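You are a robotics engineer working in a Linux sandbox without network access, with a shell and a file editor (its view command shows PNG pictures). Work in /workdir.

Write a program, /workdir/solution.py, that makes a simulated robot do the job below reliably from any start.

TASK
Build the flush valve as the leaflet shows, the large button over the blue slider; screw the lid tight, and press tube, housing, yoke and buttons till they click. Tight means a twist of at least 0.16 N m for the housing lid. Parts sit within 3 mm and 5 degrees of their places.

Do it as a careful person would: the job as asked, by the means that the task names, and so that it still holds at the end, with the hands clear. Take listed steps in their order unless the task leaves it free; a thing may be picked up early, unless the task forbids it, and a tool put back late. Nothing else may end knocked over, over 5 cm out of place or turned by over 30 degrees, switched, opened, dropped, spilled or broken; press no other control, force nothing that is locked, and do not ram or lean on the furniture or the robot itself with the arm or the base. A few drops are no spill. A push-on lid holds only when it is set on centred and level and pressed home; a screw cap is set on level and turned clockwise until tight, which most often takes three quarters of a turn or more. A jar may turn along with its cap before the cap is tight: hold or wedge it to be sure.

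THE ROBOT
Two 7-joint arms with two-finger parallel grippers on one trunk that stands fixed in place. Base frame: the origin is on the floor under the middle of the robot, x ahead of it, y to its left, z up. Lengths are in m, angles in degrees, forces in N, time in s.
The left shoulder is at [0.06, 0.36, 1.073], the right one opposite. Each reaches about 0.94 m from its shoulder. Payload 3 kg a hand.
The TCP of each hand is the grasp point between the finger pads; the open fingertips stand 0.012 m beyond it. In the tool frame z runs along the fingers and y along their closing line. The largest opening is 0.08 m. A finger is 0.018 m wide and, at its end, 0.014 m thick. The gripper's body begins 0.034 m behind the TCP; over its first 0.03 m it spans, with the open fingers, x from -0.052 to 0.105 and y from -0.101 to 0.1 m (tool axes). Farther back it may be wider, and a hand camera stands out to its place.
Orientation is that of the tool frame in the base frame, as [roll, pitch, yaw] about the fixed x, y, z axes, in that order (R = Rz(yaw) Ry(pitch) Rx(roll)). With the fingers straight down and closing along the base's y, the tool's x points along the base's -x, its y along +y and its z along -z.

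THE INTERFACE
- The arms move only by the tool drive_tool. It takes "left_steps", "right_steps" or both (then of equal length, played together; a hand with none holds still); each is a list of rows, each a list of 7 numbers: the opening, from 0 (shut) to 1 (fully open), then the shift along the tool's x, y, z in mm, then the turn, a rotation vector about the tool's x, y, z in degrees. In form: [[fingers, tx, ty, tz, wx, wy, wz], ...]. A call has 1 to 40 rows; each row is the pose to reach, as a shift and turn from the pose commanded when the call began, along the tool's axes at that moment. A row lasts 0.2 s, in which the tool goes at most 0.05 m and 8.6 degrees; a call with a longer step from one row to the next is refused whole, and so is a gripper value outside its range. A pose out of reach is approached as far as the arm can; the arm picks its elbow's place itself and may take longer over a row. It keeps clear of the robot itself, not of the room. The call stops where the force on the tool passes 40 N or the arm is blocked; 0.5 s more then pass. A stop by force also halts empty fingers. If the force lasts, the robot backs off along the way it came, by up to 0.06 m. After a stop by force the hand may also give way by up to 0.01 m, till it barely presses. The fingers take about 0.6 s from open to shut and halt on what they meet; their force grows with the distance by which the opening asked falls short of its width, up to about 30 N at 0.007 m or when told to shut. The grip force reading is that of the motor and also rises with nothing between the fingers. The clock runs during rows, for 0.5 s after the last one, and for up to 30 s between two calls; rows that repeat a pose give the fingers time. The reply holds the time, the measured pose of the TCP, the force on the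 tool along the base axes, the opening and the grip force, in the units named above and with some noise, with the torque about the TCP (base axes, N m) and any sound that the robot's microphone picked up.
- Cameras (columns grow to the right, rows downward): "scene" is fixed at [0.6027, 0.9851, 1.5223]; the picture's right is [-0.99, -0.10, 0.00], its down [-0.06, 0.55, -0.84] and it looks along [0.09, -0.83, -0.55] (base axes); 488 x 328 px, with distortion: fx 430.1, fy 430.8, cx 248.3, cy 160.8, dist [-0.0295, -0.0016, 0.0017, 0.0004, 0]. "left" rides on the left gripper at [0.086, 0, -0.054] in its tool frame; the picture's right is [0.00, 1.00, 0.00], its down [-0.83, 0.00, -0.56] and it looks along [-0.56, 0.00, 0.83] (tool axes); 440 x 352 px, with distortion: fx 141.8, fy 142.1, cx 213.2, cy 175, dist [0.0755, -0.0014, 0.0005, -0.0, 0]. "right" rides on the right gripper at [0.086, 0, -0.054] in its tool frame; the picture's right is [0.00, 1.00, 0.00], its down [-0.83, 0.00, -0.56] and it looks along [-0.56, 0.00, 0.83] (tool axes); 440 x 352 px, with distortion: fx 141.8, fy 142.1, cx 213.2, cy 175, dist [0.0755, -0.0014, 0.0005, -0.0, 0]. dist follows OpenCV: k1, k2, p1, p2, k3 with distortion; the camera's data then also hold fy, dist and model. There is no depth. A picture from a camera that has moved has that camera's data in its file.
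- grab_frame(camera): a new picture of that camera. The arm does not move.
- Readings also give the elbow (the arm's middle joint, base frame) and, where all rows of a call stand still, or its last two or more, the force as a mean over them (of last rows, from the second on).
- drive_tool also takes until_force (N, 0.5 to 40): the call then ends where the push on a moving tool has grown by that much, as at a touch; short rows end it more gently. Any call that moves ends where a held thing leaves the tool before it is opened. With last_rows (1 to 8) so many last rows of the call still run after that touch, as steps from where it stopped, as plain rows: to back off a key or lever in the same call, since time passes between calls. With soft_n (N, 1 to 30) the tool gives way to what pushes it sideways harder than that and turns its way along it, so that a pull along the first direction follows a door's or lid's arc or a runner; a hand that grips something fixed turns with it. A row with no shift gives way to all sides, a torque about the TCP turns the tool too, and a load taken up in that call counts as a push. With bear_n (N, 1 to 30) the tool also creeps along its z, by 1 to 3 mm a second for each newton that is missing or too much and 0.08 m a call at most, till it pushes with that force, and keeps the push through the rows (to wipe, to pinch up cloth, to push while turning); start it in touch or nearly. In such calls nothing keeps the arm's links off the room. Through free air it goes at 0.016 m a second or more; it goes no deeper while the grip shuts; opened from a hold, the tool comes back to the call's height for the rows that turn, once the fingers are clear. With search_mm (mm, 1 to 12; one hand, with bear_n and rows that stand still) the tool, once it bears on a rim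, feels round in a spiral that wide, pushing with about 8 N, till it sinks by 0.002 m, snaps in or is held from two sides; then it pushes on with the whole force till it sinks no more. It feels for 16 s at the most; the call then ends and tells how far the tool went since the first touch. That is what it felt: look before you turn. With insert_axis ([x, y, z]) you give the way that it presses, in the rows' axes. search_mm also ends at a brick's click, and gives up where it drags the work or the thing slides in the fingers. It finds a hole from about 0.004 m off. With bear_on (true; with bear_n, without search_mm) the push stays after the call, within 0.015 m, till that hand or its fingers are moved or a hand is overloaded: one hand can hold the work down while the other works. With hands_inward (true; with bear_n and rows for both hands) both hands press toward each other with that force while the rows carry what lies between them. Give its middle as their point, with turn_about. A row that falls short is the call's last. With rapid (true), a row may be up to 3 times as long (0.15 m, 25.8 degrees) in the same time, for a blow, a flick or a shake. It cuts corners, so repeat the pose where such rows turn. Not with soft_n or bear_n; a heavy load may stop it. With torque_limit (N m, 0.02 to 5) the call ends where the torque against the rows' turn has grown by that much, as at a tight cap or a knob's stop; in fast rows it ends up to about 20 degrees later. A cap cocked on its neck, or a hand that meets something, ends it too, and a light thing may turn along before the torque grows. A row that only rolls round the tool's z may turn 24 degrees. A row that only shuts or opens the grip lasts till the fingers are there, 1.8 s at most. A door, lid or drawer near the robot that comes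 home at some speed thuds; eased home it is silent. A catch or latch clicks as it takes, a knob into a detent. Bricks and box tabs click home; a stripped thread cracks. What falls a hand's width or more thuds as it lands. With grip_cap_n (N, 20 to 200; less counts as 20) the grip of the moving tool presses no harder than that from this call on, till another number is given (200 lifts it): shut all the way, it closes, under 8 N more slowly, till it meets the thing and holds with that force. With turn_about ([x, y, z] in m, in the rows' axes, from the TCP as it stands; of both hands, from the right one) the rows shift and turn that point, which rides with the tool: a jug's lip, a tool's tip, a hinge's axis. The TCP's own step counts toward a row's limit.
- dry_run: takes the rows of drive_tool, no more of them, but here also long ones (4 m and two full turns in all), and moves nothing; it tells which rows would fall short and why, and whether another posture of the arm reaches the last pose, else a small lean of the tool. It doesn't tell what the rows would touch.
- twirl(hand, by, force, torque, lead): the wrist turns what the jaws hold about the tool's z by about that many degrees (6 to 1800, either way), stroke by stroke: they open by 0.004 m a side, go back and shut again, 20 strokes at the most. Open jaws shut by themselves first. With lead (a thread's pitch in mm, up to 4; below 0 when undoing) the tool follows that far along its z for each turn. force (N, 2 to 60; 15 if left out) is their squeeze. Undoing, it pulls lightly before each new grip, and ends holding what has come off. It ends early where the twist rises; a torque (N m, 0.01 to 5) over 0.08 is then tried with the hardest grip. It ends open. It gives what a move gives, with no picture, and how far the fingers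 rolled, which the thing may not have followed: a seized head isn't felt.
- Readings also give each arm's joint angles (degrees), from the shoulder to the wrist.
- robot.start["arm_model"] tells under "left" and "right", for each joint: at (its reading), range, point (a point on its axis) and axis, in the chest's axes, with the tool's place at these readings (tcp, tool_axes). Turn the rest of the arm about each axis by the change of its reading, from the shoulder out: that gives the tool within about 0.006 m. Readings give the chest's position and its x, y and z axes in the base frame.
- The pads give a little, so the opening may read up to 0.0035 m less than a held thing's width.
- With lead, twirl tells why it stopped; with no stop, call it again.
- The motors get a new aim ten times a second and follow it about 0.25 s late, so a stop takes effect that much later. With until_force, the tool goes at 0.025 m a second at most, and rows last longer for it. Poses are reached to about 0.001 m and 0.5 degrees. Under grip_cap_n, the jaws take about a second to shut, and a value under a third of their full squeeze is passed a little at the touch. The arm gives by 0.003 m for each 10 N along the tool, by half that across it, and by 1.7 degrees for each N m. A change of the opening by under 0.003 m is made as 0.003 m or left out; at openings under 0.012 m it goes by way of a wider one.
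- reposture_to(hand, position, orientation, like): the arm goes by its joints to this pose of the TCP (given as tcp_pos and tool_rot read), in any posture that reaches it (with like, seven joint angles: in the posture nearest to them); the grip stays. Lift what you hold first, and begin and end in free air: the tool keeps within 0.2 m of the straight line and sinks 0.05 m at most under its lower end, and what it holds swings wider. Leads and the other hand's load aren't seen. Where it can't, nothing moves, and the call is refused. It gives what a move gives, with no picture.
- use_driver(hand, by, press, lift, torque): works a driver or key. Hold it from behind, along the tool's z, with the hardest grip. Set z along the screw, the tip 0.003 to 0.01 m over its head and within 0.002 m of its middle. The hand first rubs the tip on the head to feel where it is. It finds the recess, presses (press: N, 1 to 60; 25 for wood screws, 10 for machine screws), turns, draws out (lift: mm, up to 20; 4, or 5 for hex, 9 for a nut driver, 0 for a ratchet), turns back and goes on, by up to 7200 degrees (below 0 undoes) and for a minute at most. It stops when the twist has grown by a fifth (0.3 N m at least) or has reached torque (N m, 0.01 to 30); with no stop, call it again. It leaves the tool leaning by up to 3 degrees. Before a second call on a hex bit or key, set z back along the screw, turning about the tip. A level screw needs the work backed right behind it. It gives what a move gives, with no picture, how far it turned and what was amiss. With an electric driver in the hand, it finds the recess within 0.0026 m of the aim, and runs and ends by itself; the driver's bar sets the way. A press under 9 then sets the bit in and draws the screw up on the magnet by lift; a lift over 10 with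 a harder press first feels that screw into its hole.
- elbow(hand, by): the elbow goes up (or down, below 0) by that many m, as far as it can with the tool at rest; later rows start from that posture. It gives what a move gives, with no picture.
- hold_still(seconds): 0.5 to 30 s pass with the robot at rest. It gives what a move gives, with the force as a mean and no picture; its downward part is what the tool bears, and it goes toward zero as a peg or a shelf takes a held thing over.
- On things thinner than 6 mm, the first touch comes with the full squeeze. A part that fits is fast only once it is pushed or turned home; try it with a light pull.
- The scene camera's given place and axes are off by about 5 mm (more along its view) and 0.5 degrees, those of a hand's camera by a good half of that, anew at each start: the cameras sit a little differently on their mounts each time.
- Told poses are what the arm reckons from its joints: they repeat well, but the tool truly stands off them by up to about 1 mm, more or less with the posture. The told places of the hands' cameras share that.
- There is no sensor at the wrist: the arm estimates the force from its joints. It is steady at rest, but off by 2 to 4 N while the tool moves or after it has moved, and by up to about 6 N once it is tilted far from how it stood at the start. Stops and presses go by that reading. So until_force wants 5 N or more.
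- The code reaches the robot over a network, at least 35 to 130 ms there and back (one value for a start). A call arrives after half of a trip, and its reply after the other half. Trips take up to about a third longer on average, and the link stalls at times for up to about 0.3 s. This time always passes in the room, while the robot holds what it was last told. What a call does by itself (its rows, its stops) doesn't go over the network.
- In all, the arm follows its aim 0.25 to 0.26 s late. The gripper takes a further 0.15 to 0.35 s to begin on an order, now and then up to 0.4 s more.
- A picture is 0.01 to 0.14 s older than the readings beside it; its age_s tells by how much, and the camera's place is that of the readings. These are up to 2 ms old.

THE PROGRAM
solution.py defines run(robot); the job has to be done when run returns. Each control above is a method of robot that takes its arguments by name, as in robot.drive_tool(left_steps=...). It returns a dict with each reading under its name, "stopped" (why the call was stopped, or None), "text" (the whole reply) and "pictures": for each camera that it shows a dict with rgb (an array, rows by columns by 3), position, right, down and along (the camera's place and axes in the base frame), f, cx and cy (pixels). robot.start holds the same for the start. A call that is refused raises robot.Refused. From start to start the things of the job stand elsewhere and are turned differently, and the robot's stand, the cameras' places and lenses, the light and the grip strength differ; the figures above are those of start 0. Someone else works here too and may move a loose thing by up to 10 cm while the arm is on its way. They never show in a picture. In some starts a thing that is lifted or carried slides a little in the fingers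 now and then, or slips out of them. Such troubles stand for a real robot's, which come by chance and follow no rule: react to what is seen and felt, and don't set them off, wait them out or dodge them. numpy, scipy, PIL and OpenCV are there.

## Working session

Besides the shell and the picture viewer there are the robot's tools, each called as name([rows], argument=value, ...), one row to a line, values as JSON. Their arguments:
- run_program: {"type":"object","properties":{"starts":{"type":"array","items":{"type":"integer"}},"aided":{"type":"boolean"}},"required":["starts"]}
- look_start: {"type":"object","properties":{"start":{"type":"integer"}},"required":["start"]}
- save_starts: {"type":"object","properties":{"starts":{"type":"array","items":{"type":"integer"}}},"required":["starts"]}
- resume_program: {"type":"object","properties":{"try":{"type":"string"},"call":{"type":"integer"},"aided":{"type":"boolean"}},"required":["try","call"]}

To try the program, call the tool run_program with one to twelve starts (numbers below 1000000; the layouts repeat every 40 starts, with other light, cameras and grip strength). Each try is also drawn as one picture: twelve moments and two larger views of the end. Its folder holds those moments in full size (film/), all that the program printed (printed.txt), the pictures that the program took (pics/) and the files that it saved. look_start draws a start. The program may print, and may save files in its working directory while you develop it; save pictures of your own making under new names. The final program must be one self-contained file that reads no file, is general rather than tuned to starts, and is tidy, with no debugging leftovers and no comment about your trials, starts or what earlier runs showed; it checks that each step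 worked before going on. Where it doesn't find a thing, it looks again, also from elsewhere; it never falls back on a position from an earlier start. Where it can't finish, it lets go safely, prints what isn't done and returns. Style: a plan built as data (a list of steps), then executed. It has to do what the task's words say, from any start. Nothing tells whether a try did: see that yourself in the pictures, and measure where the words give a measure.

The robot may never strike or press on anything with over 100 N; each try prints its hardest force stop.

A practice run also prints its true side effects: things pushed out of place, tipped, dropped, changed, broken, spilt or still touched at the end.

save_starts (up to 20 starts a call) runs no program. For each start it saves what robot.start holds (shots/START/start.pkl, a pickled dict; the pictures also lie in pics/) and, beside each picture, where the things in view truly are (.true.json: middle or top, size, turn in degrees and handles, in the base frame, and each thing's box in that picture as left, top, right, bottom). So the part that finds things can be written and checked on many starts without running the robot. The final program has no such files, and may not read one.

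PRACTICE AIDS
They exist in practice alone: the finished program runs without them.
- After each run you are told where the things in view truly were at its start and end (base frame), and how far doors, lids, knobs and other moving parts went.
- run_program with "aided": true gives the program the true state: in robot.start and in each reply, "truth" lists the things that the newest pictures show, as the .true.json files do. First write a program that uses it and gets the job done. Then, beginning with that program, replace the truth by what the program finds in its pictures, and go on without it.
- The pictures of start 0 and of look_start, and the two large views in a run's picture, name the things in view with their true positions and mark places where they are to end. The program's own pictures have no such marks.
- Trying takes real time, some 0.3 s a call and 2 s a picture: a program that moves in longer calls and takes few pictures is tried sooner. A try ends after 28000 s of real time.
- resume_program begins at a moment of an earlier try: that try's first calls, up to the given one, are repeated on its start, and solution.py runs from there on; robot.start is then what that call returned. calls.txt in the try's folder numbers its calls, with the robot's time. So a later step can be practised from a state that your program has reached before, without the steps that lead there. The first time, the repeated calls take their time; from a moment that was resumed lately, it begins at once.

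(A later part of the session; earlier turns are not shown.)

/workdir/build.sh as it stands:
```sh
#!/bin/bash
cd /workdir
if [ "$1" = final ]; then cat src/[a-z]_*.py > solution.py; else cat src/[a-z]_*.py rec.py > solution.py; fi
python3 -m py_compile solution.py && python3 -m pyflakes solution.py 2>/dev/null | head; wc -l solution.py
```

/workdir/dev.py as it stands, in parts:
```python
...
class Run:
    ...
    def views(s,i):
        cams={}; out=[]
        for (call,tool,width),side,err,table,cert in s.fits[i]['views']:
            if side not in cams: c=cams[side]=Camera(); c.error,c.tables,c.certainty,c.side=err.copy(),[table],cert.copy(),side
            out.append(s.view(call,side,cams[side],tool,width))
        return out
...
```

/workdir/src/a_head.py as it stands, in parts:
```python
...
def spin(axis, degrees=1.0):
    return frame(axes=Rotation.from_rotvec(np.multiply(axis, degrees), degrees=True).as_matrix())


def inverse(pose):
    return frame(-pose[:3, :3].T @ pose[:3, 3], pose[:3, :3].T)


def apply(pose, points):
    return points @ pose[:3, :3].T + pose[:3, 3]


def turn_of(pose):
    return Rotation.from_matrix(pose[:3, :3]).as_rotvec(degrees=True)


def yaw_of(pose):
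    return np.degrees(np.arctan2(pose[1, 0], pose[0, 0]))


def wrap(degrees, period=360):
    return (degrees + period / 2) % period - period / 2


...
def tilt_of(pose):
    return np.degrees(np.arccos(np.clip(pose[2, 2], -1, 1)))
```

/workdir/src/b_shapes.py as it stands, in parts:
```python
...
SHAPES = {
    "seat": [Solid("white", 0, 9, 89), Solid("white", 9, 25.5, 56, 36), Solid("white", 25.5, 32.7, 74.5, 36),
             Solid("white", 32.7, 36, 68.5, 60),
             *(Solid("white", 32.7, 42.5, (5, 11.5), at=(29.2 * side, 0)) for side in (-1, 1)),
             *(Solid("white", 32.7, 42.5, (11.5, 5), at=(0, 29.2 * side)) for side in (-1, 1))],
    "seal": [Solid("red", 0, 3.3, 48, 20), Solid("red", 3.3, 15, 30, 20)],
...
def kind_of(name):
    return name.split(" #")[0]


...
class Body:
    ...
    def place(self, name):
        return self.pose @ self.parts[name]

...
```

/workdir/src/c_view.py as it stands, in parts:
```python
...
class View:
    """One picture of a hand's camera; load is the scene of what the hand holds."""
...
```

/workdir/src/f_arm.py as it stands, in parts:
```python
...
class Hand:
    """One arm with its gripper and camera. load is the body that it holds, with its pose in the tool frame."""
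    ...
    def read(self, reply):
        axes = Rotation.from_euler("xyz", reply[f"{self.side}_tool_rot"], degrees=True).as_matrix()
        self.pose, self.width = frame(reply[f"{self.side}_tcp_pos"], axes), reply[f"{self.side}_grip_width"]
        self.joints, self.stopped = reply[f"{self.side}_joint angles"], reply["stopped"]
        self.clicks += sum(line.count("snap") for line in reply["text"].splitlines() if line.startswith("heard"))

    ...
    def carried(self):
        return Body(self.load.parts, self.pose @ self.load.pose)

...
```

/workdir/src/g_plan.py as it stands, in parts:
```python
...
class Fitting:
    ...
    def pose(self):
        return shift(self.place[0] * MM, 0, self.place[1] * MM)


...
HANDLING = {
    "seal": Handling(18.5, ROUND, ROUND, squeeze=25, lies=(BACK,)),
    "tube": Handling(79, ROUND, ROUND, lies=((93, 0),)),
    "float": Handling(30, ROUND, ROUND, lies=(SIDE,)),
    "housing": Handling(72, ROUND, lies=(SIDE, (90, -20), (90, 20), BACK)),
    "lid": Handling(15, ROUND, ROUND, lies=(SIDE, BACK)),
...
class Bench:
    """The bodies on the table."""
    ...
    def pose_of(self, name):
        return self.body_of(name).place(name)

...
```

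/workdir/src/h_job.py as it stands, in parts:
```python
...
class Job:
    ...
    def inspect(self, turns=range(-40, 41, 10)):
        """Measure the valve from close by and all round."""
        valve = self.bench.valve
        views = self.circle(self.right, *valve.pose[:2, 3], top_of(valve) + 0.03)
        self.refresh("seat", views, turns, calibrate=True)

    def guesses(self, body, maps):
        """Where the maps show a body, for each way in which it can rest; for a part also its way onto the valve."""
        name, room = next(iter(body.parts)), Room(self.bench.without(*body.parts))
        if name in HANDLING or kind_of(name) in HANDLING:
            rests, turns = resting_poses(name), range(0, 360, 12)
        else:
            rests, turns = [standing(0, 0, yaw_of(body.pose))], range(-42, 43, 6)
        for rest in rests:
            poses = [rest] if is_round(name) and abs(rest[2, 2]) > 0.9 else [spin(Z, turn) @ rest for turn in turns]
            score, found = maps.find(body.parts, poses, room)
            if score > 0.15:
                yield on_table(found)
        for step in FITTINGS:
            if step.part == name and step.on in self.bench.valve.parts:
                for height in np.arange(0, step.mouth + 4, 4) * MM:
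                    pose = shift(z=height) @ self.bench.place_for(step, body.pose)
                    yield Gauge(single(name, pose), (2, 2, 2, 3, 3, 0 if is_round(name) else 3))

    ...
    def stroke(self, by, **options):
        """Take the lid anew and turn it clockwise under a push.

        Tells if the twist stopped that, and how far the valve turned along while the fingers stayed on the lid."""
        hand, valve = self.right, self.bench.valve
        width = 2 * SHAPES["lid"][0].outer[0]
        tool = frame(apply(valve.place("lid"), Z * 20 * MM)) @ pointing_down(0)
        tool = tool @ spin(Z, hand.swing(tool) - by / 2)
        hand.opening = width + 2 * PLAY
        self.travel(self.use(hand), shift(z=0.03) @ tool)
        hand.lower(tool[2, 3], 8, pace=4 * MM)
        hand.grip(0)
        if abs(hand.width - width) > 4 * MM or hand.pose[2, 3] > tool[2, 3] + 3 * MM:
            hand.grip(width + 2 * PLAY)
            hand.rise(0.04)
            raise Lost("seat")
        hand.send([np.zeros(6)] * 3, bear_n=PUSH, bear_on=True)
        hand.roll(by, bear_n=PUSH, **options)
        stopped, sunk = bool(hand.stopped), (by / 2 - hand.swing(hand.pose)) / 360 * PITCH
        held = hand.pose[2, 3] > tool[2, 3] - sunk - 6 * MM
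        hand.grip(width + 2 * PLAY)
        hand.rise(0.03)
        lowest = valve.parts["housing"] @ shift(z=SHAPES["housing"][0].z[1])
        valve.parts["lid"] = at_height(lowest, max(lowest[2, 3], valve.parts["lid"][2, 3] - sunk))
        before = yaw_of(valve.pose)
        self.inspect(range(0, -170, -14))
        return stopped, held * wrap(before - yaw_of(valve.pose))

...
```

```bash
cd /workdir; python3 - <<'E'
s=open('src/h_job.py').read()
s=s.replace("self.inspect(range(0, -170, -14))","self.inspect(range(0, -min(by + 10, 160), -14))")
s=s.replace("if name in HANDLING or kind_of(name) in HANDLING:","if kind_of(name) in HANDLING:")
open('src/h_job.py','w').write(s)
E
cat > rec.py <<'E'


# ================= development recorder (never part of the final program)
import pickle as _pk, traceback as _tb, time as _time
_LOG = open("trace.txt", "w"); _REC = {"calls": [], "fits": []}; _N = [0]; _TRUTH = {}; _LAST = {}; _JOB = []
def _log(*a): print(*a, file=_LOG, flush=True)
_NAMES={'valve seat':'seat','valve seal':'seal','ring float':'float','guide post':'post','level slider':'slider','lift tube':'tube','valve housing':'housing','housing lid':'lid','button yoke':'yoke','large push button':'large button','small push button':'small button','post stand':'stand'}
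def _r(v, k=1): return np.round(np.asarray(v, float), k).tolist()
def _tname(n): return "slider" if "slider" in n else kind_of(n)
def _centre(n, P): return apply(P, Z * SHAPES[kind_of(n)][-1].z[1] / 2)
def _err(n, P):
    ts = _TRUTH.get(_tname(n))
    if not ts: return ""
    c = _centre(n, P); t = min(ts, key=lambda t: np.linalg.norm(c - t["centre"]))
    return f"err{_r((c - t['centre']) * 1000)} yaw{wrap(yaw_of(P) - t['yaw']):.0f} tilt{t['tilt']}"
def _watch():
    if not _JOB: return
    known = [(n, b.place(n)) for b in _JOB[0].bench.bodies + [h.carried() for h in _JOB[0].hands if h.load] for n in b.parts]
    for k, ts in _TRUTH.items():
        for t in ts:
            ds = [np.linalg.norm(_centre(n, P) - t["centre"]) for n, P in known if _tname(n) == k]
            key = (k, tuple(np.round(t["centre"], 2)))
            if ds and min(ds) > 0.008 and key not in _LAST: _LAST[key] = 1; _log(f"!!TRUTH #{_N[0]} {k} is {min(ds)*1000:.0f} mm off, at {t['centre']} yaw {t['yaw']} tilt {t['tilt']}")
class _Robot:
    def __init__(s, robot):
        s.r = robot; s.start = robot.start; s.Refused = robot.Refused
        _REC["start"] = {k: v for k, v in robot.start.items() if k != "pictures"}
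    def __getattr__(s, name):
        def call(**kw):
            _N[0] += 1
            rep = getattr(s.r, name)(**kw)
            _REC["calls"].append((name, kw, {k: v for k, v in rep.items() if k != "pictures"}))
            if name == "grab_frame":
                _TRUTH.clear()
                for t in rep.get("truth") or []: _TRUTH.setdefault(_NAMES.get(t["name"]), []).append(t)
                for p in rep["pictures"].values(): p["call"] = _N[0]
                _watch()
            elif name != "dry_run":
                h = kw.get("hand") or ("left" if "left_steps" in kw else "right"); rows = kw.get(h + "_steps", [[0]])
                heard = [l for l in rep["text"].split("\n") if l.startswith("heard") or "went since" in l]
                o = {k: v for k, v in kw.items() if not k.endswith("_steps") and k != "insert_axis"}; q = rep[h+'_joint angles']
                st = (rep['stopped'] or '').replace("stopped in row", "S").replace("(right hand): ", "").replace("the force on the tool changed by as much as", "touch")[:60]
                _log(f"   #{_N[0]} t{rep['clock']:.0f} {h[0]} n{len(rows)} {o or ''} p{_r(rep[h+'_tcp_pos'],4)} F{rep[h+'_wrist_force']} Tz{rep[h+'_wrist_torque'][2]} w{rep[h+'_grip_width']} q{q[1]:.0f},{q[2]:.0f},{q[4]:.0f},{q[5]:.0f},{q[6]:.0f} {heard or ''} {st}")
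            return rep
        return call
_view_init = View.__init__
def _vi(self, picture, camera, tool, width, load=()):
    _view_init(self, picture, camera, tool, width, load); self.meta = (picture["call"], tool, width)
View.__init__ = _vi
_fit = fit
def _tell(views, g, b, k, extra=""):
    names = list(g.body.parts); n = names[-1]; P = g.body.place(n); d = inverse(b) @ g.body.pose
    _log(f"  fit{k} v{views[-1].meta[0]}x{len(views)} {names[0]}{'..' + n if len(names) > 1 else ''} at{_r(P[:3,3],4)} {yaw_of(P):.1f} t{tilt_of(P):.0f} moved{_r((g.body.pose - b)[:3,3]*1000)}{_r(turn_of(d))} sc{g.score:.2f} {_err(n, P)} {extra}")
def fit(views, gauges, others=(), **kw):
    before = [g.body.pose.copy() for g in gauges]
    rec = dict(views=[(v.meta, v.camera.side, v.camera.error.copy(), v.camera.table, v.camera.certainty) for v in views], kw=kw,
               gauges=[(dict(g.body.parts), g.body.pose.copy(), g.slack, g.pivot.copy()) for g in gauges],
               others=[([k for k, s in SHAPES.items() if s is so][0], p) for so, p in others], truth={k: list(v) for k, v in _TRUTH.items()})
    _fit(views, gauges, others, **kw)
    rec["after"] = [(g.body.pose.copy(), g.score) for g in gauges]; _REC["fits"].append(rec)
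    for g, b in zip(gauges, before) if not _QUIET else (): _tell(views, g, b, len(_REC["fits"]) - 1)
    if kw.get("calibrate"): c = views[-1].camera; _log("  cam", _r(c.error[:3, 3] * 1000), _r(turn_of(c.error), 2))
_QUIET = []
_best = Bench.best_fit
def _bf(self, views, gauges, **kw):
    if len(gauges) < 2: return _best(self, views, gauges, **kw)
    _QUIET.append(1); n = len(_REC["fits"]); before = [g.body.pose.copy() for g in gauges]
    try: g = _best(self, views, gauges, **kw)
    finally: _QUIET.pop()
    k = [id(x) for x in gauges].index(id(g)); _tell(views, g, before[k], n + k, f"best{k} of{[int(100*x.score) for x in gauges]}")
    return g
Bench.best_fit = _bf
def _wrap(name):
    f = getattr(Job, name)
    def g(self, *a, **k):
        d = [x.part if isinstance(x, Fitting) else x if isinstance(x, str) else f"{x.hand.side} cost {x.cost:.1f} lean {tilt_of(self.bench.pose_of(a[0]) @ inverse(x.hold) @ spin(Y,180)):.0f}" if isinstance(x, Move) else "" for x in a]
        _log(f"{name.upper()} {' '.join(d)} cpu{_time.process_time():.0f}")
        try: return f(self, *a, **k)
        except Mishap as e:
            if not getattr(e, "told", 0): _log("!!MISHAP", e); e.told = 1
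            raise
    setattr(Job, name, g)
for _n in [n for n in "survey inspect make_room tighten stroke take set_down insert verify relocate put_away finish press".split() if hasattr(Job, n)]: _wrap(_n)
_hand_init = Hand.__init__
def _hi(self, robot, side): _hand_init(self, robot, side); self.camera.side = side
Hand.__init__ = _hi
_job_init = Job.__init__
def _ji(self, robot): _job_init(self, robot); _JOB.append(self)
Job.__init__ = _ji
_run = run
def run(robot):
    try: _run(_Robot(robot))
    except Exception: _log("!!CRASH", _tb.format_exc()); print(_tb.format_exc()[-600:])
    finally: _pk.dump(_REC, open("rec.pkl", "wb"))
E
./build.sh
```

```text
1424 solution.py
```

run_program(starts=[53,54,55,56,57,58,59,60], aided=true)

```text
start 53: the program ran to its end; ended at 787 s after 466 calls; force stops 0; side effects: none; picture: runs/022_start53/film.png
truly, at the start (base frame, m): valve seat middle [0.7, -0.066, 0.761], turned -91.0 degrees; valve seal middle [0.715, 0.097, 0.748], turned -104.0 degrees; ring float middle [0.574, 0.01, 0.757], turned -122.0 degrees; guide post middle [0.811, -0.374, 0.788], turned -123.0 degrees; level slider middle [0.734, -0.151, 0.752], turned -106.0 degrees; guide post middle [0.782, -0.419, 0.788], turned -123.0 degrees; level slider middle [0.727, -0.191, 0.752], turned -99.0 degrees; lift tube middle [0.845, -0.322, 0.804], turned -123.0 degrees; valve housing middle [0.811, 0.0, 0.785], turned -82.0 degrees; housing lid middle [0.713, 0.216, 0.748], turned -125.0 degrees; button yoke middle [0.607, -0.467, 0.752], turned -131.0 degrees; large push button middle [0.782, -0.119, 0.749], turned -90.0 degrees; small push button middle [0.802, -0.243, 0.749], turned -67.0 degrees
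truly, at the end (base frame, m): valve seat middle [0.695, -0.047, 0.761], turned -97.0 degrees; valve seal middle [0.693, -0.048, 0.782], turned -172.0 degrees; ring float middle [0.693, -0.049, 0.813], turned -126.0 degrees; guide post middle [0.811, -0.374, 0.788], turned -123.0 degrees; level slider middle [0.67, -0.239, 0.752], turned -105.0 degrees; guide post middle [0.782, -0.419, 0.788], turned -123.0 degrees; level slider middle [0.727, -0.191, 0.752], turned -99.0 degrees; lift tube middle [0.693, -0.048, 0.826], turned -31.0 degrees; valve housing middle [0.69, -0.052, 0.825], turned -21.0 degrees; housing lid middle [0.713, 0.216, 0.748], turned -125.0 degrees; button yoke middle [0.607, -0.467, 0.752], turned -131.0 degrees; large push button middle [0.782, -0.119, 0.749], turned -90.0 degrees; small push button middle [0.802, -0.243, 0.749], turned -67.0 degrees; post stand middle [0.813, -0.37, 0.754], turned -123.0 degrees
install: the seat is not where it was
install: the seat is not where it was
install: the seat was not found
install: the seat was not found
install: the seat was not found
install: the seat was not found
install: the seat was not found
install: the seat was not found
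install: the seat was not found
Not done: install housing, press housing, install lid, tighten, install post #1, install post #2, install blue slider, install green slider, install yoke, press yoke, install large button, press large button, install small button, press small button

start 54: the program ran to its end; ended at 925 s after 490 calls; force stops 0; side effects: none; picture: runs/022_start54/film.png
truly, at the start (base frame, m): valve seat middle [0.689, -0.115, 0.761], turned -95.0 degrees; valve seal middle [0.586, 0.068, 0.748], turned -116.0 degrees; ring float middle [0.684, 0.2, 0.757], turned -84.0 degrees; guide post middle [0.783, -0.278, 0.788], turned -98.0 degrees; level slider middle [0.558, -0.114, 0.752], turned -121.0 degrees; guide post middle [0.776, -0.332, 0.788], turned -98.0 degrees; level slider middle [0.59, -0.214, 0.752], turned -79.0 degrees; lift tube middle [0.791, -0.217, 0.804], turned -98.0 degrees; valve housing middle [0.78, 0.098, 0.785], turned -62.0 degrees; housing lid middle [0.839, 0.241, 0.748], turned -93.0 degrees; button yoke middle [0.645, -0.46, 0.752], turned -101.0 degrees; large push button middle [0.809, -0.124, 0.749], turned -101.0 degrees; small push button middle [0.642, -0.345, 0.749], turned -126.0 degrees; valve leaflet middle [0.986, -0.047, 0.873], turned -95.0 degrees; post stand middle [0.783, -0.274, 0.754], turned -98.0 degrees
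truly, at the end (base frame, m): valve seat middle [0.706, -0.109, 0.761], turned -123.0 degrees; level slider middle [0.729, -0.075, 0.83], turned -124.0 degrees; level slider middle [0.683, -0.142, 0.83], turned -124.0 degrees; valve housing middle [0.706, -0.109, 0.819], turned 56.0 degrees; housing lid middle [0.706, -0.109, 0.86], turned -150.0 degrees; button yoke middle [0.706, -0.109, 0.889], turned -124.0 degrees; large push button middle [0.713, -0.098, 0.902], turned -124.0 degrees; small push button middle [0.696, -0.124, 0.902], turned -124.0 degrees; post stand middle [0.783, -0.274, 0.754], turned -98.0 degrees; worn cartridge middle [0.815, 0.92, 0.777], turned -110.0 degrees
install: the housing is not where it was

start 55: the program ran to its end; ended at 878 s after 476 calls; force stops 0; side effects: none; picture: runs/022_start55/film.png
truly, at the start (base frame, m): valve seat middle [0.738, -0.047, 0.761], turned -104.0 degrees; valve seal middle [0.627, -0.048, 0.748], turned -125.0 degrees; ring float middle [0.629, 0.156, 0.757], turned -92.0 degrees; guide post middle [0.792, -0.319, 0.788], turned -102.0 degrees; level slider middle [0.655, -0.156, 0.752], turned -126.0 degrees; guide post middle [0.78, -0.372, 0.788], turned -102.0 degrees; level slider middle [0.651, -0.307, 0.752], turned -67.0 degrees; lift tube middle [0.805, -0.258, 0.804], turned -102.0 degrees; valve housing middle [0.732, 0.097, 0.785], turned -69.0 degrees; housing lid middle [0.695, 0.28, 0.748], turned -111.0 degrees; button yoke middle [0.578, -0.412, 0.752], turned -87.0 degrees; large push button middle [0.734, -0.191, 0.749], turned -94.0 degrees; small push button middle [0.809, -0.169, 0.749], turned -125.0 degrees; post stand middle [0.793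, -0.315, 0.754], turned -102.0 degrees; valve leaflet middle [0.96, 0.006, 0.873], turned -89.0 degrees
truly, at the end (base frame, m): valve seat middle [0.764, -0.026, 0.761], turned -169.0 degrees; valve housing middle [0.764, -0.026, 0.819], turned -168.0 degrees; housing lid middle [0.764, -0.026, 0.86], turned 162.0 degrees; post stand middle [0.793, -0.315, 0.754], turned -102.0 degrees

start 56: the program ran to its end; ended at 324 s after 173 calls; force stops 0; side effects: none; picture: runs/022_start56/film.png
truly, at the start (base frame, m): valve seat middle [0.724, -0.041, 0.761], turned -65.0 degrees; valve seal middle [0.602, -0.005, 0.748], turned -82.0 degrees; ring float middle [0.634, 0.114, 0.757], turned -95.0 degrees; guide post middle [0.81, -0.299, 0.788], turned -104.0 degrees; level slider middle [0.658, -0.167, 0.752], turned -118.0 degrees; guide post middle [0.796, -0.351, 0.788], turned -104.0 degrees; level slider middle [0.575, -0.303, 0.752], turned -65.0 degrees; lift tube middle [0.825, -0.238, 0.804], turned -104.0 degrees; valve housing middle [0.839, 0.112, 0.785], turned -71.0 degrees; housing lid middle [0.68, 0.255, 0.748], turned -61.0 degrees; button yoke middle [0.649, -0.461, 0.752], turned -70.0 degrees; large push button middle [0.72, -0.174, 0.749], turned -95.0 degrees; small push button middle [0.713, -0.285, 0.749], turned -112.0 degrees; post stand middle [0.811, -0.295, 0.754], turned -104.0 degrees
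truly, at the end (base frame, m): valve seat middle [0.727, -0.041, 0.761], turned -65.0 degrees; valve seal middle [0.727, -0.041, 0.782], turned -88.0 degrees; ring float middle [0.727, -0.041, 0.813], turned -114.0 degrees; guide post middle [0.81, -0.299, 0.788], turned -104.0 degrees; level slider middle [0.641, -0.17, 0.752], turned -120.0 degrees; guide post middle [0.796, -0.351, 0.788], turned -104.0 degrees; level slider middle [0.575, -0.303, 0.752], turned -65.0 degrees; lift tube middle [0.727, -0.041, 0.826], turned -94.0 degrees; valve housing middle [0.727, -0.041, 0.819], turned -66.0 degrees; housing lid middle [0.68, 0.255, 0.748], turned -61.0 degrees; button yoke middle [0.649, -0.461, 0.752], turned -70.0 degrees; large push button middle [0.72, -0.174, 0.749], turned -95.0 degrees; small push button middle [0.713, -0.285, 0.749], turned -112.0 degrees; post stand middle [0.811, -0.295, 0.754], turned -104.0 degrees; worn cartridge middle [0.815, 0.92, 0.777], turned -110.0 degrees
install: the right arm fell behind on its way
install: the right arm fell behind on its way
install: the right arm fell behind on its way
install: the right arm fell behind on its way
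install: the right arm fell behind on its way
install: the right arm fell behind on its way
install: the right arm fell behind on its way
install: the right arm fell behind on its way
Not done: install lid, tighten, install post #1, install post #2, install blue slider, install green slider, install yoke, press yoke, install large button, press large button, install small button, press small button

start 57: the program ran to its end; ended at 698 s after 377 calls; force stops 0; side effects: none; picture: runs/022_start57/film.png
truly, at the start (base frame, m): valve seat middle [0.736, -0.043, 0.761], turned -67.0 degrees; valve seal middle [0.616, -0.08, 0.748], turned -80.0 degrees; ring float middle [0.641, 0.119, 0.757], turned -76.0 degrees; guide post middle [0.802, -0.287, 0.788], turned -80.0 degrees; level slider middle [0.723, -0.18, 0.752], turned -89.0 degrees; guide post middle [0.811, -0.34, 0.788], turned -80.0 degrees; level slider middle [0.64, -0.263, 0.752], turned -64.0 degrees; lift tube middle [0.79, -0.226, 0.804], turned -80.0 degrees; valve housing middle [0.731, 0.096, 0.785], turned -83.0 degrees; housing lid middle [0.677, 0.231, 0.748], turned -105.0 degrees; button yoke middle [0.659, -0.457, 0.752], turned -86.0 degrees; large push button middle [0.659, -0.165, 0.749], turned -48.0 degrees; small push button middle [0.66, -0.335, 0.749], turned -92.0 degrees; post stand middle [0.801, -0.283, 0.754], turned -80.0 degrees
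truly, at the end (base frame, m): valve seat middle [0.761, -0.023, 0.761], turned -134.0 degrees; guide post middle [0.68, 0.11, 0.78], turned 150.0 degrees; level slider middle [0.59, -0.2, 0.752], turned -89.0 degrees; guide post middle [0.811, -0.34, 0.788], turned -80.0 degrees; level slider middle [0.64, -0.263, 0.752], turned -64.0 degrees; lift tube middle [0.762, -0.023, 0.826], turned -134.0 degrees; valve housing middle [0.761, -0.023, 0.819], turned -134.0 degrees; housing lid middle [0.761, -0.023, 0.86], turned 172.0 degrees; button yoke middle [0.659, -0.457, 0.752], turned -86.0 degrees; large push button middle [0.659, -0.165, 0.749], turned -48.0 degrees; small push button middle [0.66, -0.335, 0.749], turned -92.0 degrees; post stand middle [0.801, -0.283, 0.754], turned -80.0 degrees
install: the post #1 does not sit in the fingers as it did
install: the post #1 was not found
install: the post #1 has moved
install: the post #1 does not sit in the fingers as it did
install: there is no way to take the post #1
install: there is no way to take the post #1
install: there is no way to take the post #1
install: there is no way to take the post #1
Not done: install post #1, install post #2, install blue slider, install green slider, install yoke, press yoke, install large button, press large button, install small button, press small button

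start 58: the program ran to its end; ended at 858 s after 473 calls; force stops 0; side effects: none; picture: runs/022_start58/film.png
truly, at the start (base frame, m): valve seat middle [0.731, -0.041, 0.761], turned -117.0 degrees; valve seal middle [0.598, 0.064, 0.748], turned -115.0 degrees; ring float middle [0.588, 0.146, 0.757], turned -65.0 degrees; guide post middle [0.825, -0.296, 0.788], turned -80.0 degrees; level slider middle [0.568, -0.137, 0.752], turned -108.0 degrees; guide post middle [0.834, -0.35, 0.788], turned -80.0 degrees; level slider middle [0.598, -0.302, 0.752], turned -106.0 degrees; lift tube middle [0.814, -0.235, 0.804], turned -80.0 degrees; valve housing middle [0.802, 0.18, 0.785], turned -94.0 degrees; housing lid middle [0.595, 0.275, 0.748], turned -105.0 degrees; button yoke middle [0.606, -0.436, 0.752], turned -67.0 degrees; large push button middle [0.664, -0.169, 0.749], turned -95.0 degrees; small push button middle [0.73, -0.224, 0.749], turned -69.0 degrees; post stand middle [0.824, -0.292, 0.754], turned -80.0 degrees
truly, at the end (base frame, m): valve seat middle [0.738, -0.029, 0.761], turned -174.0 degrees; valve seal middle [0.739, -0.028, 0.782], turned 177.0 degrees; guide post middle [0.811, -0.159, 0.78], turned -90.0 degrees; level slider middle [0.568, -0.137, 0.752], turned -108.0 degrees; guide post middle [0.834, -0.35, 0.788], turned -80.0 degrees; level slider middle [0.598, -0.302, 0.752], turned -106.0 degrees; valve housing middle [0.738, -0.029, 0.819], turned -174.0 degrees; button yoke middle [0.606, -0.436, 0.752], turned -67.0 degrees; large push button middle [0.664, -0.169, 0.749], turned -95.0 degrees; small push button middle [0.73, -0.224, 0.749], turned -69.0 degrees; post stand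 middle [0.824, -0.292, 0.754], turned -80.0 degrees
install: the lid is not where it was
install: the post #1 does not sit in the fingers as it did
install: the post #1 does not sit in the fingers as it did
install: the post #1 does not sit in the fingers as it did
install: the post #1 does not sit in the fingers as it did
install: the post #1 does not sit in the fingers as it did
install: the post #1 does not sit in the fingers as it did
install: the post #1 does not sit in the fingers as it did
install: the post #1 does not sit in the fingers as it did
Not done: install post #1, install post #2, install blue slider, install green slider, install yoke, press yoke, install large button, press large button, install small button, press small button

start 59: the program ran to its end; ended at 906 s after 481 calls; force stops 0; side effects: none; picture: runs/022_start59/film.png
truly, at the start (base frame, m): valve seat middle [0.707, -0.055, 0.761], turned -121.0 degrees; valve seal middle [0.619, 0.06, 0.748], turned -53.0 degrees; ring float middle [0.568, 0.143, 0.757], turned -71.0 degrees; guide post middle [0.807, -0.37, 0.788], turned -95.0 degrees; level slider middle [0.552, -0.182, 0.752], turned -113.0 degrees; guide post middle [0.802, -0.424, 0.788], turned -95.0 degrees; level slider middle [0.637, -0.231, 0.752], turned -115.0 degrees; lift tube middle [0.812, -0.308, 0.804], turned -95.0 degrees; valve housing middle [0.716, 0.078, 0.785], turned -81.0 degrees; housing lid middle [0.728, 0.247, 0.748], turned -120.0 degrees; button yoke middle [0.72, -0.416, 0.752], turned -95.0 degrees; large push button middle [0.604, -0.095, 0.749], turned -84.0 degrees; small push button middle [0.783, -0.191, 0.749], turned -70.0 degrees; post stand middle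 [0.807, -0.366, 0.754], turned -95.0 degrees
truly, at the end (base frame, m): valve seat middle [0.726, -0.05, 0.761], turned -167.0 degrees; housing lid middle [0.726, -0.05, 0.86], turned 168.0 degrees; post stand middle [0.807, -0.366, 0.754], turned -95.0 degrees
install: the seal does not sit in the fingers as it did
install: the seal is not where it was

start 60: the program ran to its end; ended at 846 s after 438 calls; force stops 0; side effects: none; picture: runs/022_start60/film.png
truly, at the start (base frame, m): valve seat middle [0.713, -0.087, 0.761], turned -64.0 degrees; valve seal middle [0.621, 0.072, 0.748], turned -101.0 degrees; ring float middle [0.665, 0.164, 0.757], turned -110.0 degrees; guide post middle [0.89, -0.31, 0.788], turned -121.0 degrees; level slider middle [0.563, -0.207, 0.752], turned -66.0 degrees; guide post middle [0.862, -0.356, 0.788], turned -121.0 degrees; level slider middle [0.574, -0.332, 0.752], turned -79.0 degrees; lift tube middle [0.922, -0.257, 0.804], turned -121.0 degrees; valve housing middle [0.716, 0.065, 0.785], turned -103.0 degrees; housing lid middle [0.678, 0.243, 0.748], turned -94.0 degrees; button yoke middle [0.72, -0.428, 0.752], turned -97.0 degrees; large push button middle [0.712, -0.202, 0.749], turned -85.0 degrees; small push button middle [0.789, -0.289, 0.749], turned -119.0 degrees
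truly, at the end (base frame, m): valve seat middle [0.728, -0.083, 0.761], turned -107.0 degrees; valve seal middle [0.727, -0.083, 0.782], turned -163.0 degrees; ring float middle [0.727, -0.083, 0.813], turned -172.0 degrees; level slider middle [0.74, -0.045, 0.83], turned -108.0 degrees; level slider middle [0.715, -0.123, 0.83], turned -107.0 degrees; valve housing middle [0.728, -0.083, 0.819], turned -107.0 degrees; housing lid middle [0.728, -0.083, 0.86], turned -149.0 degrees
install: the post #2 has to be taken anew
```

```bash
cd /workdir; for s in 53 54 55 56 57 58 59 60; do echo "== $s"; grep -E '^!!|snap|thud|crack' runs/022_start$s/trace.txt | sed -E 's/^   (#[0-9]+ t[0-9]+).*(\[.heard[^]]*\]).*/\1 \2/' | cut -c1-150 | awk '/heard: snap/{printf "%s(%s) ",$1,gsub(/snap/,""); next} {print}' | head -24; echo; done
```

```text
== 53
!!TRUTH #84 seat is 18 mm off, at [0.691, -0.051, 0.761] yaw -94.0 tilt 0
!!TRUTH #84 seal is 20 mm off, at [0.69, -0.049, 0.782] yaw -170.0 tilt 0
!!TRUTH #84 tube is 23 mm off, at [0.702, -0.068, 0.827] yaw -99.0 tilt 4
!!MISHAP the seat is not where it was
!!TRUTH #86 tube is 12 mm off, at [0.702, -0.066, 0.994] yaw -13.0 tilt 3
!!TRUTH #92 tube is 12 mm off, at [0.699, -0.065, 0.994] yaw 77.0 tilt 4
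!!TRUTH #94 tube is 13 mm off, at [0.689, -0.05, 0.845] yaw 93.0 tilt 4
!!TRUTH #96 tube is 12 mm off, at [0.69, -0.053, 0.846] yaw -147.0 tilt 4
#107(1) !!TRUTH #199 seat is 8 mm off, at [0.695, -0.047, 0.761] yaw -97.0 tilt 0
!!MISHAP the seat is not where it was
!!MISHAP the seat was not found
!!MISHAP the seat was not found
!!MISHAP the seat was not found
!!MISHAP the seat was not found
!!MISHAP the seat was not found
!!MISHAP the seat was not found
!!MISHAP the seat was not found

== 54
#79(1) !!TRUTH #115 housing is 98 mm off, at [0.688, 0.065, 0.785] yaw -68.0 tilt 0
!!MISHAP the housing is not where it was
#147(1) #435(1) #457(1) #479(1) 
== 55
#91(1) #140(1) !!TRUTH #312 post is 12 mm off, at [0.806, -0.019, 0.858] yaw -168.0 tilt 1
#414(1) #440(1) #466(1) 
== 56
#91(1) #155(1) !!MISHAP the right arm fell behind on its way
!!MISHAP the right arm fell behind on its way
!!MISHAP the right arm fell behind on its way
!!MISHAP the right arm fell behind on its way
!!MISHAP the right arm fell behind on its way
!!MISHAP the right arm fell behind on its way
!!MISHAP the right arm fell behind on its way
!!MISHAP the right arm fell behind on its way

== 57
#91(1) #139(1) !!MISHAP the post #1 does not sit in the fingers as it did
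!!MISHAP the post #1 was not found
!!MISHAP the post #1 has moved
!!MISHAP the post #1 does not sit in the fingers as it did

== 58
#73(1) #142(1) !!TRUTH #155 lid is 70 mm off, at [0.664, 0.27, 0.748] yaw -99.0 tilt 0
!!MISHAP the lid is not where it was
!!MISHAP the post #1 does not sit in the fingers as it did
!!MISHAP the post #1 does not sit in the fingers as it did
!!MISHAP the post #1 does not sit in the fingers as it did
!!MISHAP the post #1 does not sit in the fingers as it did
!!MISHAP the post #1 does not sit in the fingers as it did
!!MISHAP the post #1 does not sit in the fingers as it did
!!MISHAP the post #1 does not sit in the fingers as it did
!!MISHAP the post #1 does not sit in the fingers as it did

== 59
!!MISHAP the seal does not sit in the fingers as it did
!!TRUTH #65 seal is 88 mm off, at [0.737, -0.25, 0.748] yaw -100.0 tilt 0
!!MISHAP the seal is not where it was
#111(1) #162(1) #421(1) #445(1) #470(1) 
== 60
#78(1) #125(1) !!MISHAP the post #2 has to be taken anew
#382(1) #405(1) #428(1) 
```

View /workdir/runs/022_start55/film.png

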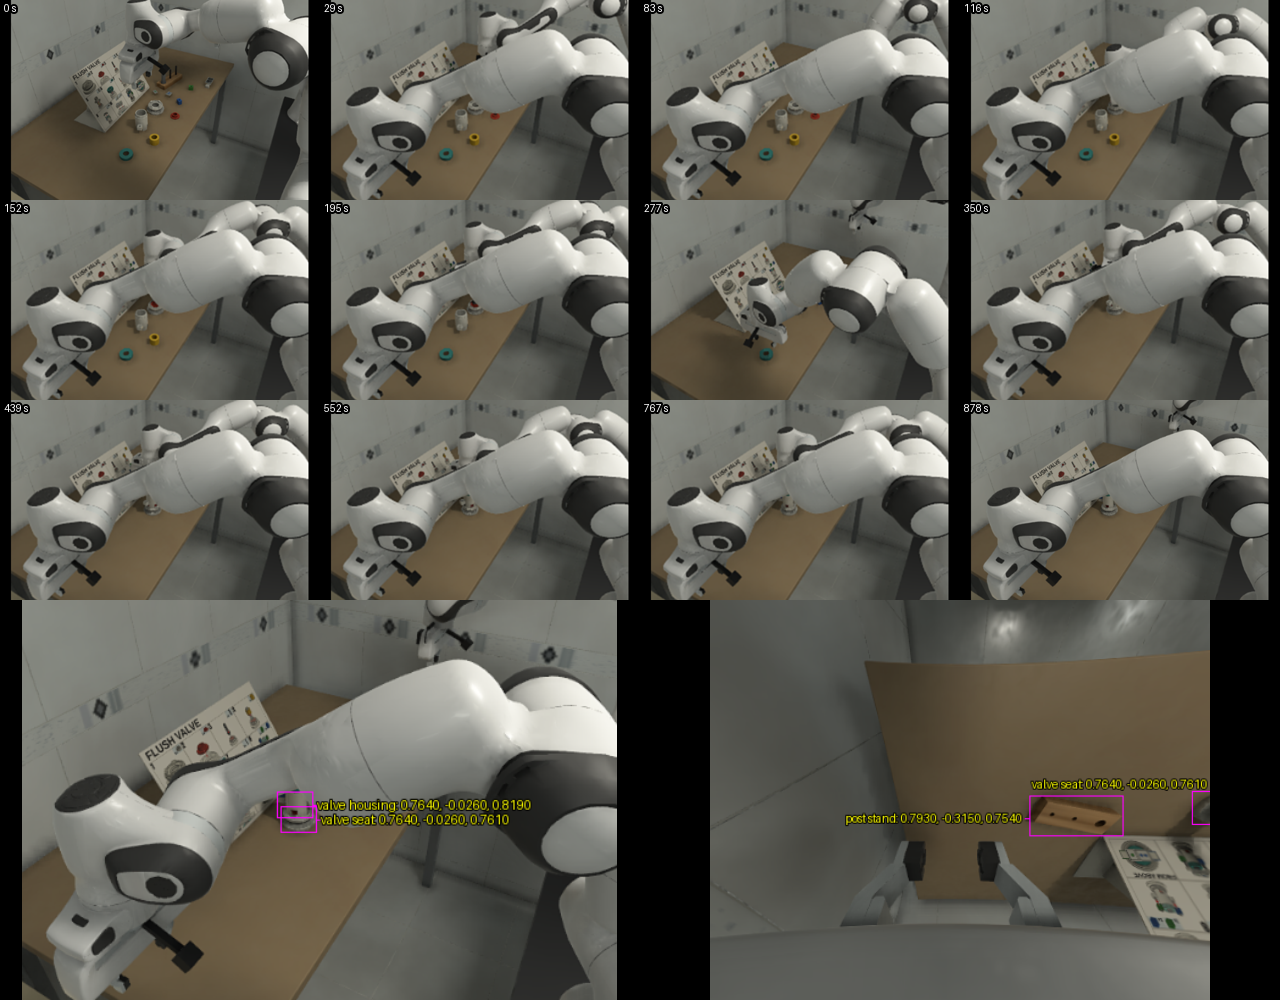

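```bash
cd /workdir; ls; wc -l src/*.py; cat build.sh; cat rec.py
```

```text
__pycache__
build.sh
dev.py
dims.py
old
p1.py
pics
rec.py
runs
shots
solution.py
src
start0
t2.py
t3.py
t4.py
t5.py
t6.py
t7.py
tmp
tools.py
   79 src/a_head.py
  139 src/b_shapes.py
  116 src/c_view.py
   54 src/d_find.py
  122 src/e_fit.py
  198 src/f_arm.py
  204 src/g_plan.py
  418 src/h_job.py
 1330 total
#!/bin/bash
cd /workdir
if [ "$1" = final ]; then cat src/[a-z]_*.py > solution.py; else cat src/[a-z]_*.py rec.py > solution.py; fi
python3 -m py_compile solution.py && python3 -m pyflakes solution.py 2>/dev/null | head; wc -l solution.py


# ================= development recorder (never part of the final program)
import pickle as _pk, traceback as _tb, time as _time
_LOG = open("trace.txt", "w"); _REC = {"calls": [], "fits": []}; _N = [0]; _TRUTH = {}; _LAST = {}; _JOB = []
def _log(*a): print(*a, file=_LOG, flush=True)
_NAMES={'valve seat':'seat','valve seal':'seal','ring float':'float','guide post':'post','level slider':'slider','lift tube':'tube','valve housing':'housing','housing lid':'lid','button yoke':'yoke','large push button':'large button','small push button':'small button','post stand':'stand'}
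def _r(v, k=1): return np.round(np.asarray(v, float), k).tolist()
def _tname(n): return "slider" if "slider" in n else kind_of(n)
def _centre(n, P): return apply(P, Z * SHAPES[kind_of(n)][-1].z[1] / 2)
def _err(n, P):
    ts = _TRUTH.get(_tname(n))
    if not ts: return ""
    c = _centre(n, P); t = min(ts, key=lambda t: np.linalg.norm(c - t["centre"]))
    return f"err{_r((c - t['centre']) * 1000)} yaw{wrap(yaw_of(P) - t['yaw']):.0f} tilt{t['tilt']}"
def _watch():
    if not _JOB: return
    known = [(n, b.place(n)) for b in _JOB[0].bench.bodies + [h.carried() for h in _JOB[0].hands if h.load] for n in b.parts]
    for k, ts in _TRUTH.items():
        for t in ts:
            ds = [np.linalg.norm(_centre(n, P) - t["centre"]) for n, P in known if _tname(n) == k]
            key = (k, tuple(np.round(t["centre"], 2)))
            if ds and min(ds) > 0.008 and key not in _LAST: _LAST[key] = 1; _log(f"!!TRUTH #{_N[0]} {k} is {min(ds)*1000:.0f} mm off, at {t['centre']} yaw {t['yaw']} tilt {t['tilt']}")
class _Robot:
    def __init__(s, robot):
        s.r = robot; s.start = robot.start; s.Refused = robot.Refused
        _REC["start"] = {k: v for k, v in robot.start.items() if k != "pictures"}
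    def __getattr__(s, name):
        def call(**kw):
            _N[0] += 1
            rep = getattr(s.r, name)(**kw)
            _REC["calls"].append((name, kw, {k: v for k, v in rep.items() if k != "pictures"}))
            if name == "grab_frame":
                _TRUTH.clear()
                for t in rep.get("truth") or []: _TRUTH.setdefault(_NAMES.get(t["name"]), []).append(t)
                for p in rep["pictures"].values(): p["call"] = _N[0]
                _watch()
            elif name != "dry_run":
                h = kw.get("hand") or ("left" if "left_steps" in kw else "right"); rows = kw.get(h + "_steps", [[0]])
                heard = [l for l in rep["text"].split("\n") if l.startswith("heard") or "went since" in l]
                o = {k: v for k, v in kw.items() if not k.endswith("_steps") and k != "insert_axis"}; q = rep[h+'_joint angles']
                st = (rep['stopped'] or '').replace("stopped in row", "S").replace("(right hand): ", "").replace("the force on the tool changed by as much as", "touch")[:60]
                _log(f"   #{_N[0]} t{rep['clock']:.0f} {h[0]} n{len(rows)} {o or ''} p{_r(rep[h+'_tcp_pos'],4)} F{rep[h+'_wrist_force']} Tz{rep[h+'_wrist_torque'][2]} w{rep[h+'_grip_width']} q{q[1]:.0f},{q[2]:.0f},{q[4]:.0f},{q[5]:.0f},{q[6]:.0f} {heard or ''} {st}")
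            return rep
        return call
_view_init = View.__init__
def _vi(self, picture, camera, tool, width, load=()):
    _view_init(self, picture, camera, tool, width, load); self.meta = (picture["call"], tool, width)
View.__init__ = _vi
_fit = fit
def _tell(views, g, b, k, extra=""):
    names = list(g.body.parts); n = names[-1]; P = g.body.place(n); d = inverse(b) @ g.body.pose
    _log(f"  fit{k} v{views[-1].meta[0]}x{len(views)} {names[0]}{'..' + n if len(names) > 1 else ''} at{_r(P[:3,3],4)} {yaw_of(P):.1f} t{tilt_of(P):.0f} moved{_r((g.body.pose - b)[:3,3]*1000)}{_r(turn_of(d))} sc{g.score:.2f} {_err(n, P)} {extra}")
def fit(views, gauges, others=(), **kw):
    before = [g.body.pose.copy() for g in gauges]
    rec = dict(views=[(v.meta, v.camera.side, v.camera.error.copy(), v.camera.table, v.camera.certainty) for v in views], kw=kw,
               gauges=[(dict(g.body.parts), g.body.pose.copy(), g.slack, g.pivot.copy()) for g in gauges],
               others=[([k for k, s in SHAPES.items() if s is so][0], p) for so, p in others], truth={k: list(v) for k, v in _TRUTH.items()})
    _fit(views, gauges, others, **kw)
    rec["after"] = [(g.body.pose.copy(), g.score) for g in gauges]; _REC["fits"].append(rec)
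    for g, b in zip(gauges, before) if not _QUIET else (): _tell(views, g, b, len(_REC["fits"]) - 1)
    if kw.get("calibrate"): c = views[-1].camera; _log("  cam", _r(c.error[:3, 3] * 1000), _r(turn_of(c.error), 2))
_QUIET = []
_best = Bench.best_fit
def _bf(self, views, gauges, **kw):
    if len(gauges) < 2: return _best(self, views, gauges, **kw)
    _QUIET.append(1); n = len(_REC["fits"]); before = [g.body.pose.copy() for g in gauges]
    try: g = _best(self, views, gauges, **kw)
    finally: _QUIET.pop()
    k = [id(x) for x in gauges].index(id(g)); _tell(views, g, before[k], n + k, f"best{k} of{[int(100*x.score) for x in gauges]}")
    return g
Bench.best_fit = _bf
def _wrap(name):
    f = getattr(Job, name)
    def g(self, *a, **k):
        d = [x.part if isinstance(x, Fitting) else x if isinstance(x, str) else f"{x.hand.side} cost {x.cost:.1f} lean {tilt_of(self.bench.pose_of(a[0]) @ inverse(x.hold) @ spin(Y,180)):.0f}" if isinstance(x, Move) else "" for x in a]
        _log(f"{name.upper()} {' '.join(d)} cpu{_time.process_time():.0f}")
        try: return f(self, *a, **k)
        except Mishap as e:
            if not getattr(e, "told", 0): _log("!!MISHAP", e); e.told = 1
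            raise
    setattr(Job, name, g)
for _n in [n for n in "survey inspect make_room tighten stroke take set_down insert verify relocate put_away finish press".split() if hasattr(Job, n)]: _wrap(_n)
_hand_init = Hand.__init__
def _hi(self, robot, side): _hand_init(self, robot, side); self.camera.side = side
Hand.__init__ = _hi
_job_init = Job.__init__
def _ji(self, robot): _job_init(self, robot); _JOB.append(self)
Job.__init__ = _ji
_run = run
def run(robot):
    try: _run(_Robot(robot))
    except Exception: _log("!!CRASH", _tb.format_exc()); print(_tb.format_exc()[-600:])
    finally: _pk.dump(_REC, open("rec.pkl", "wb"))
```

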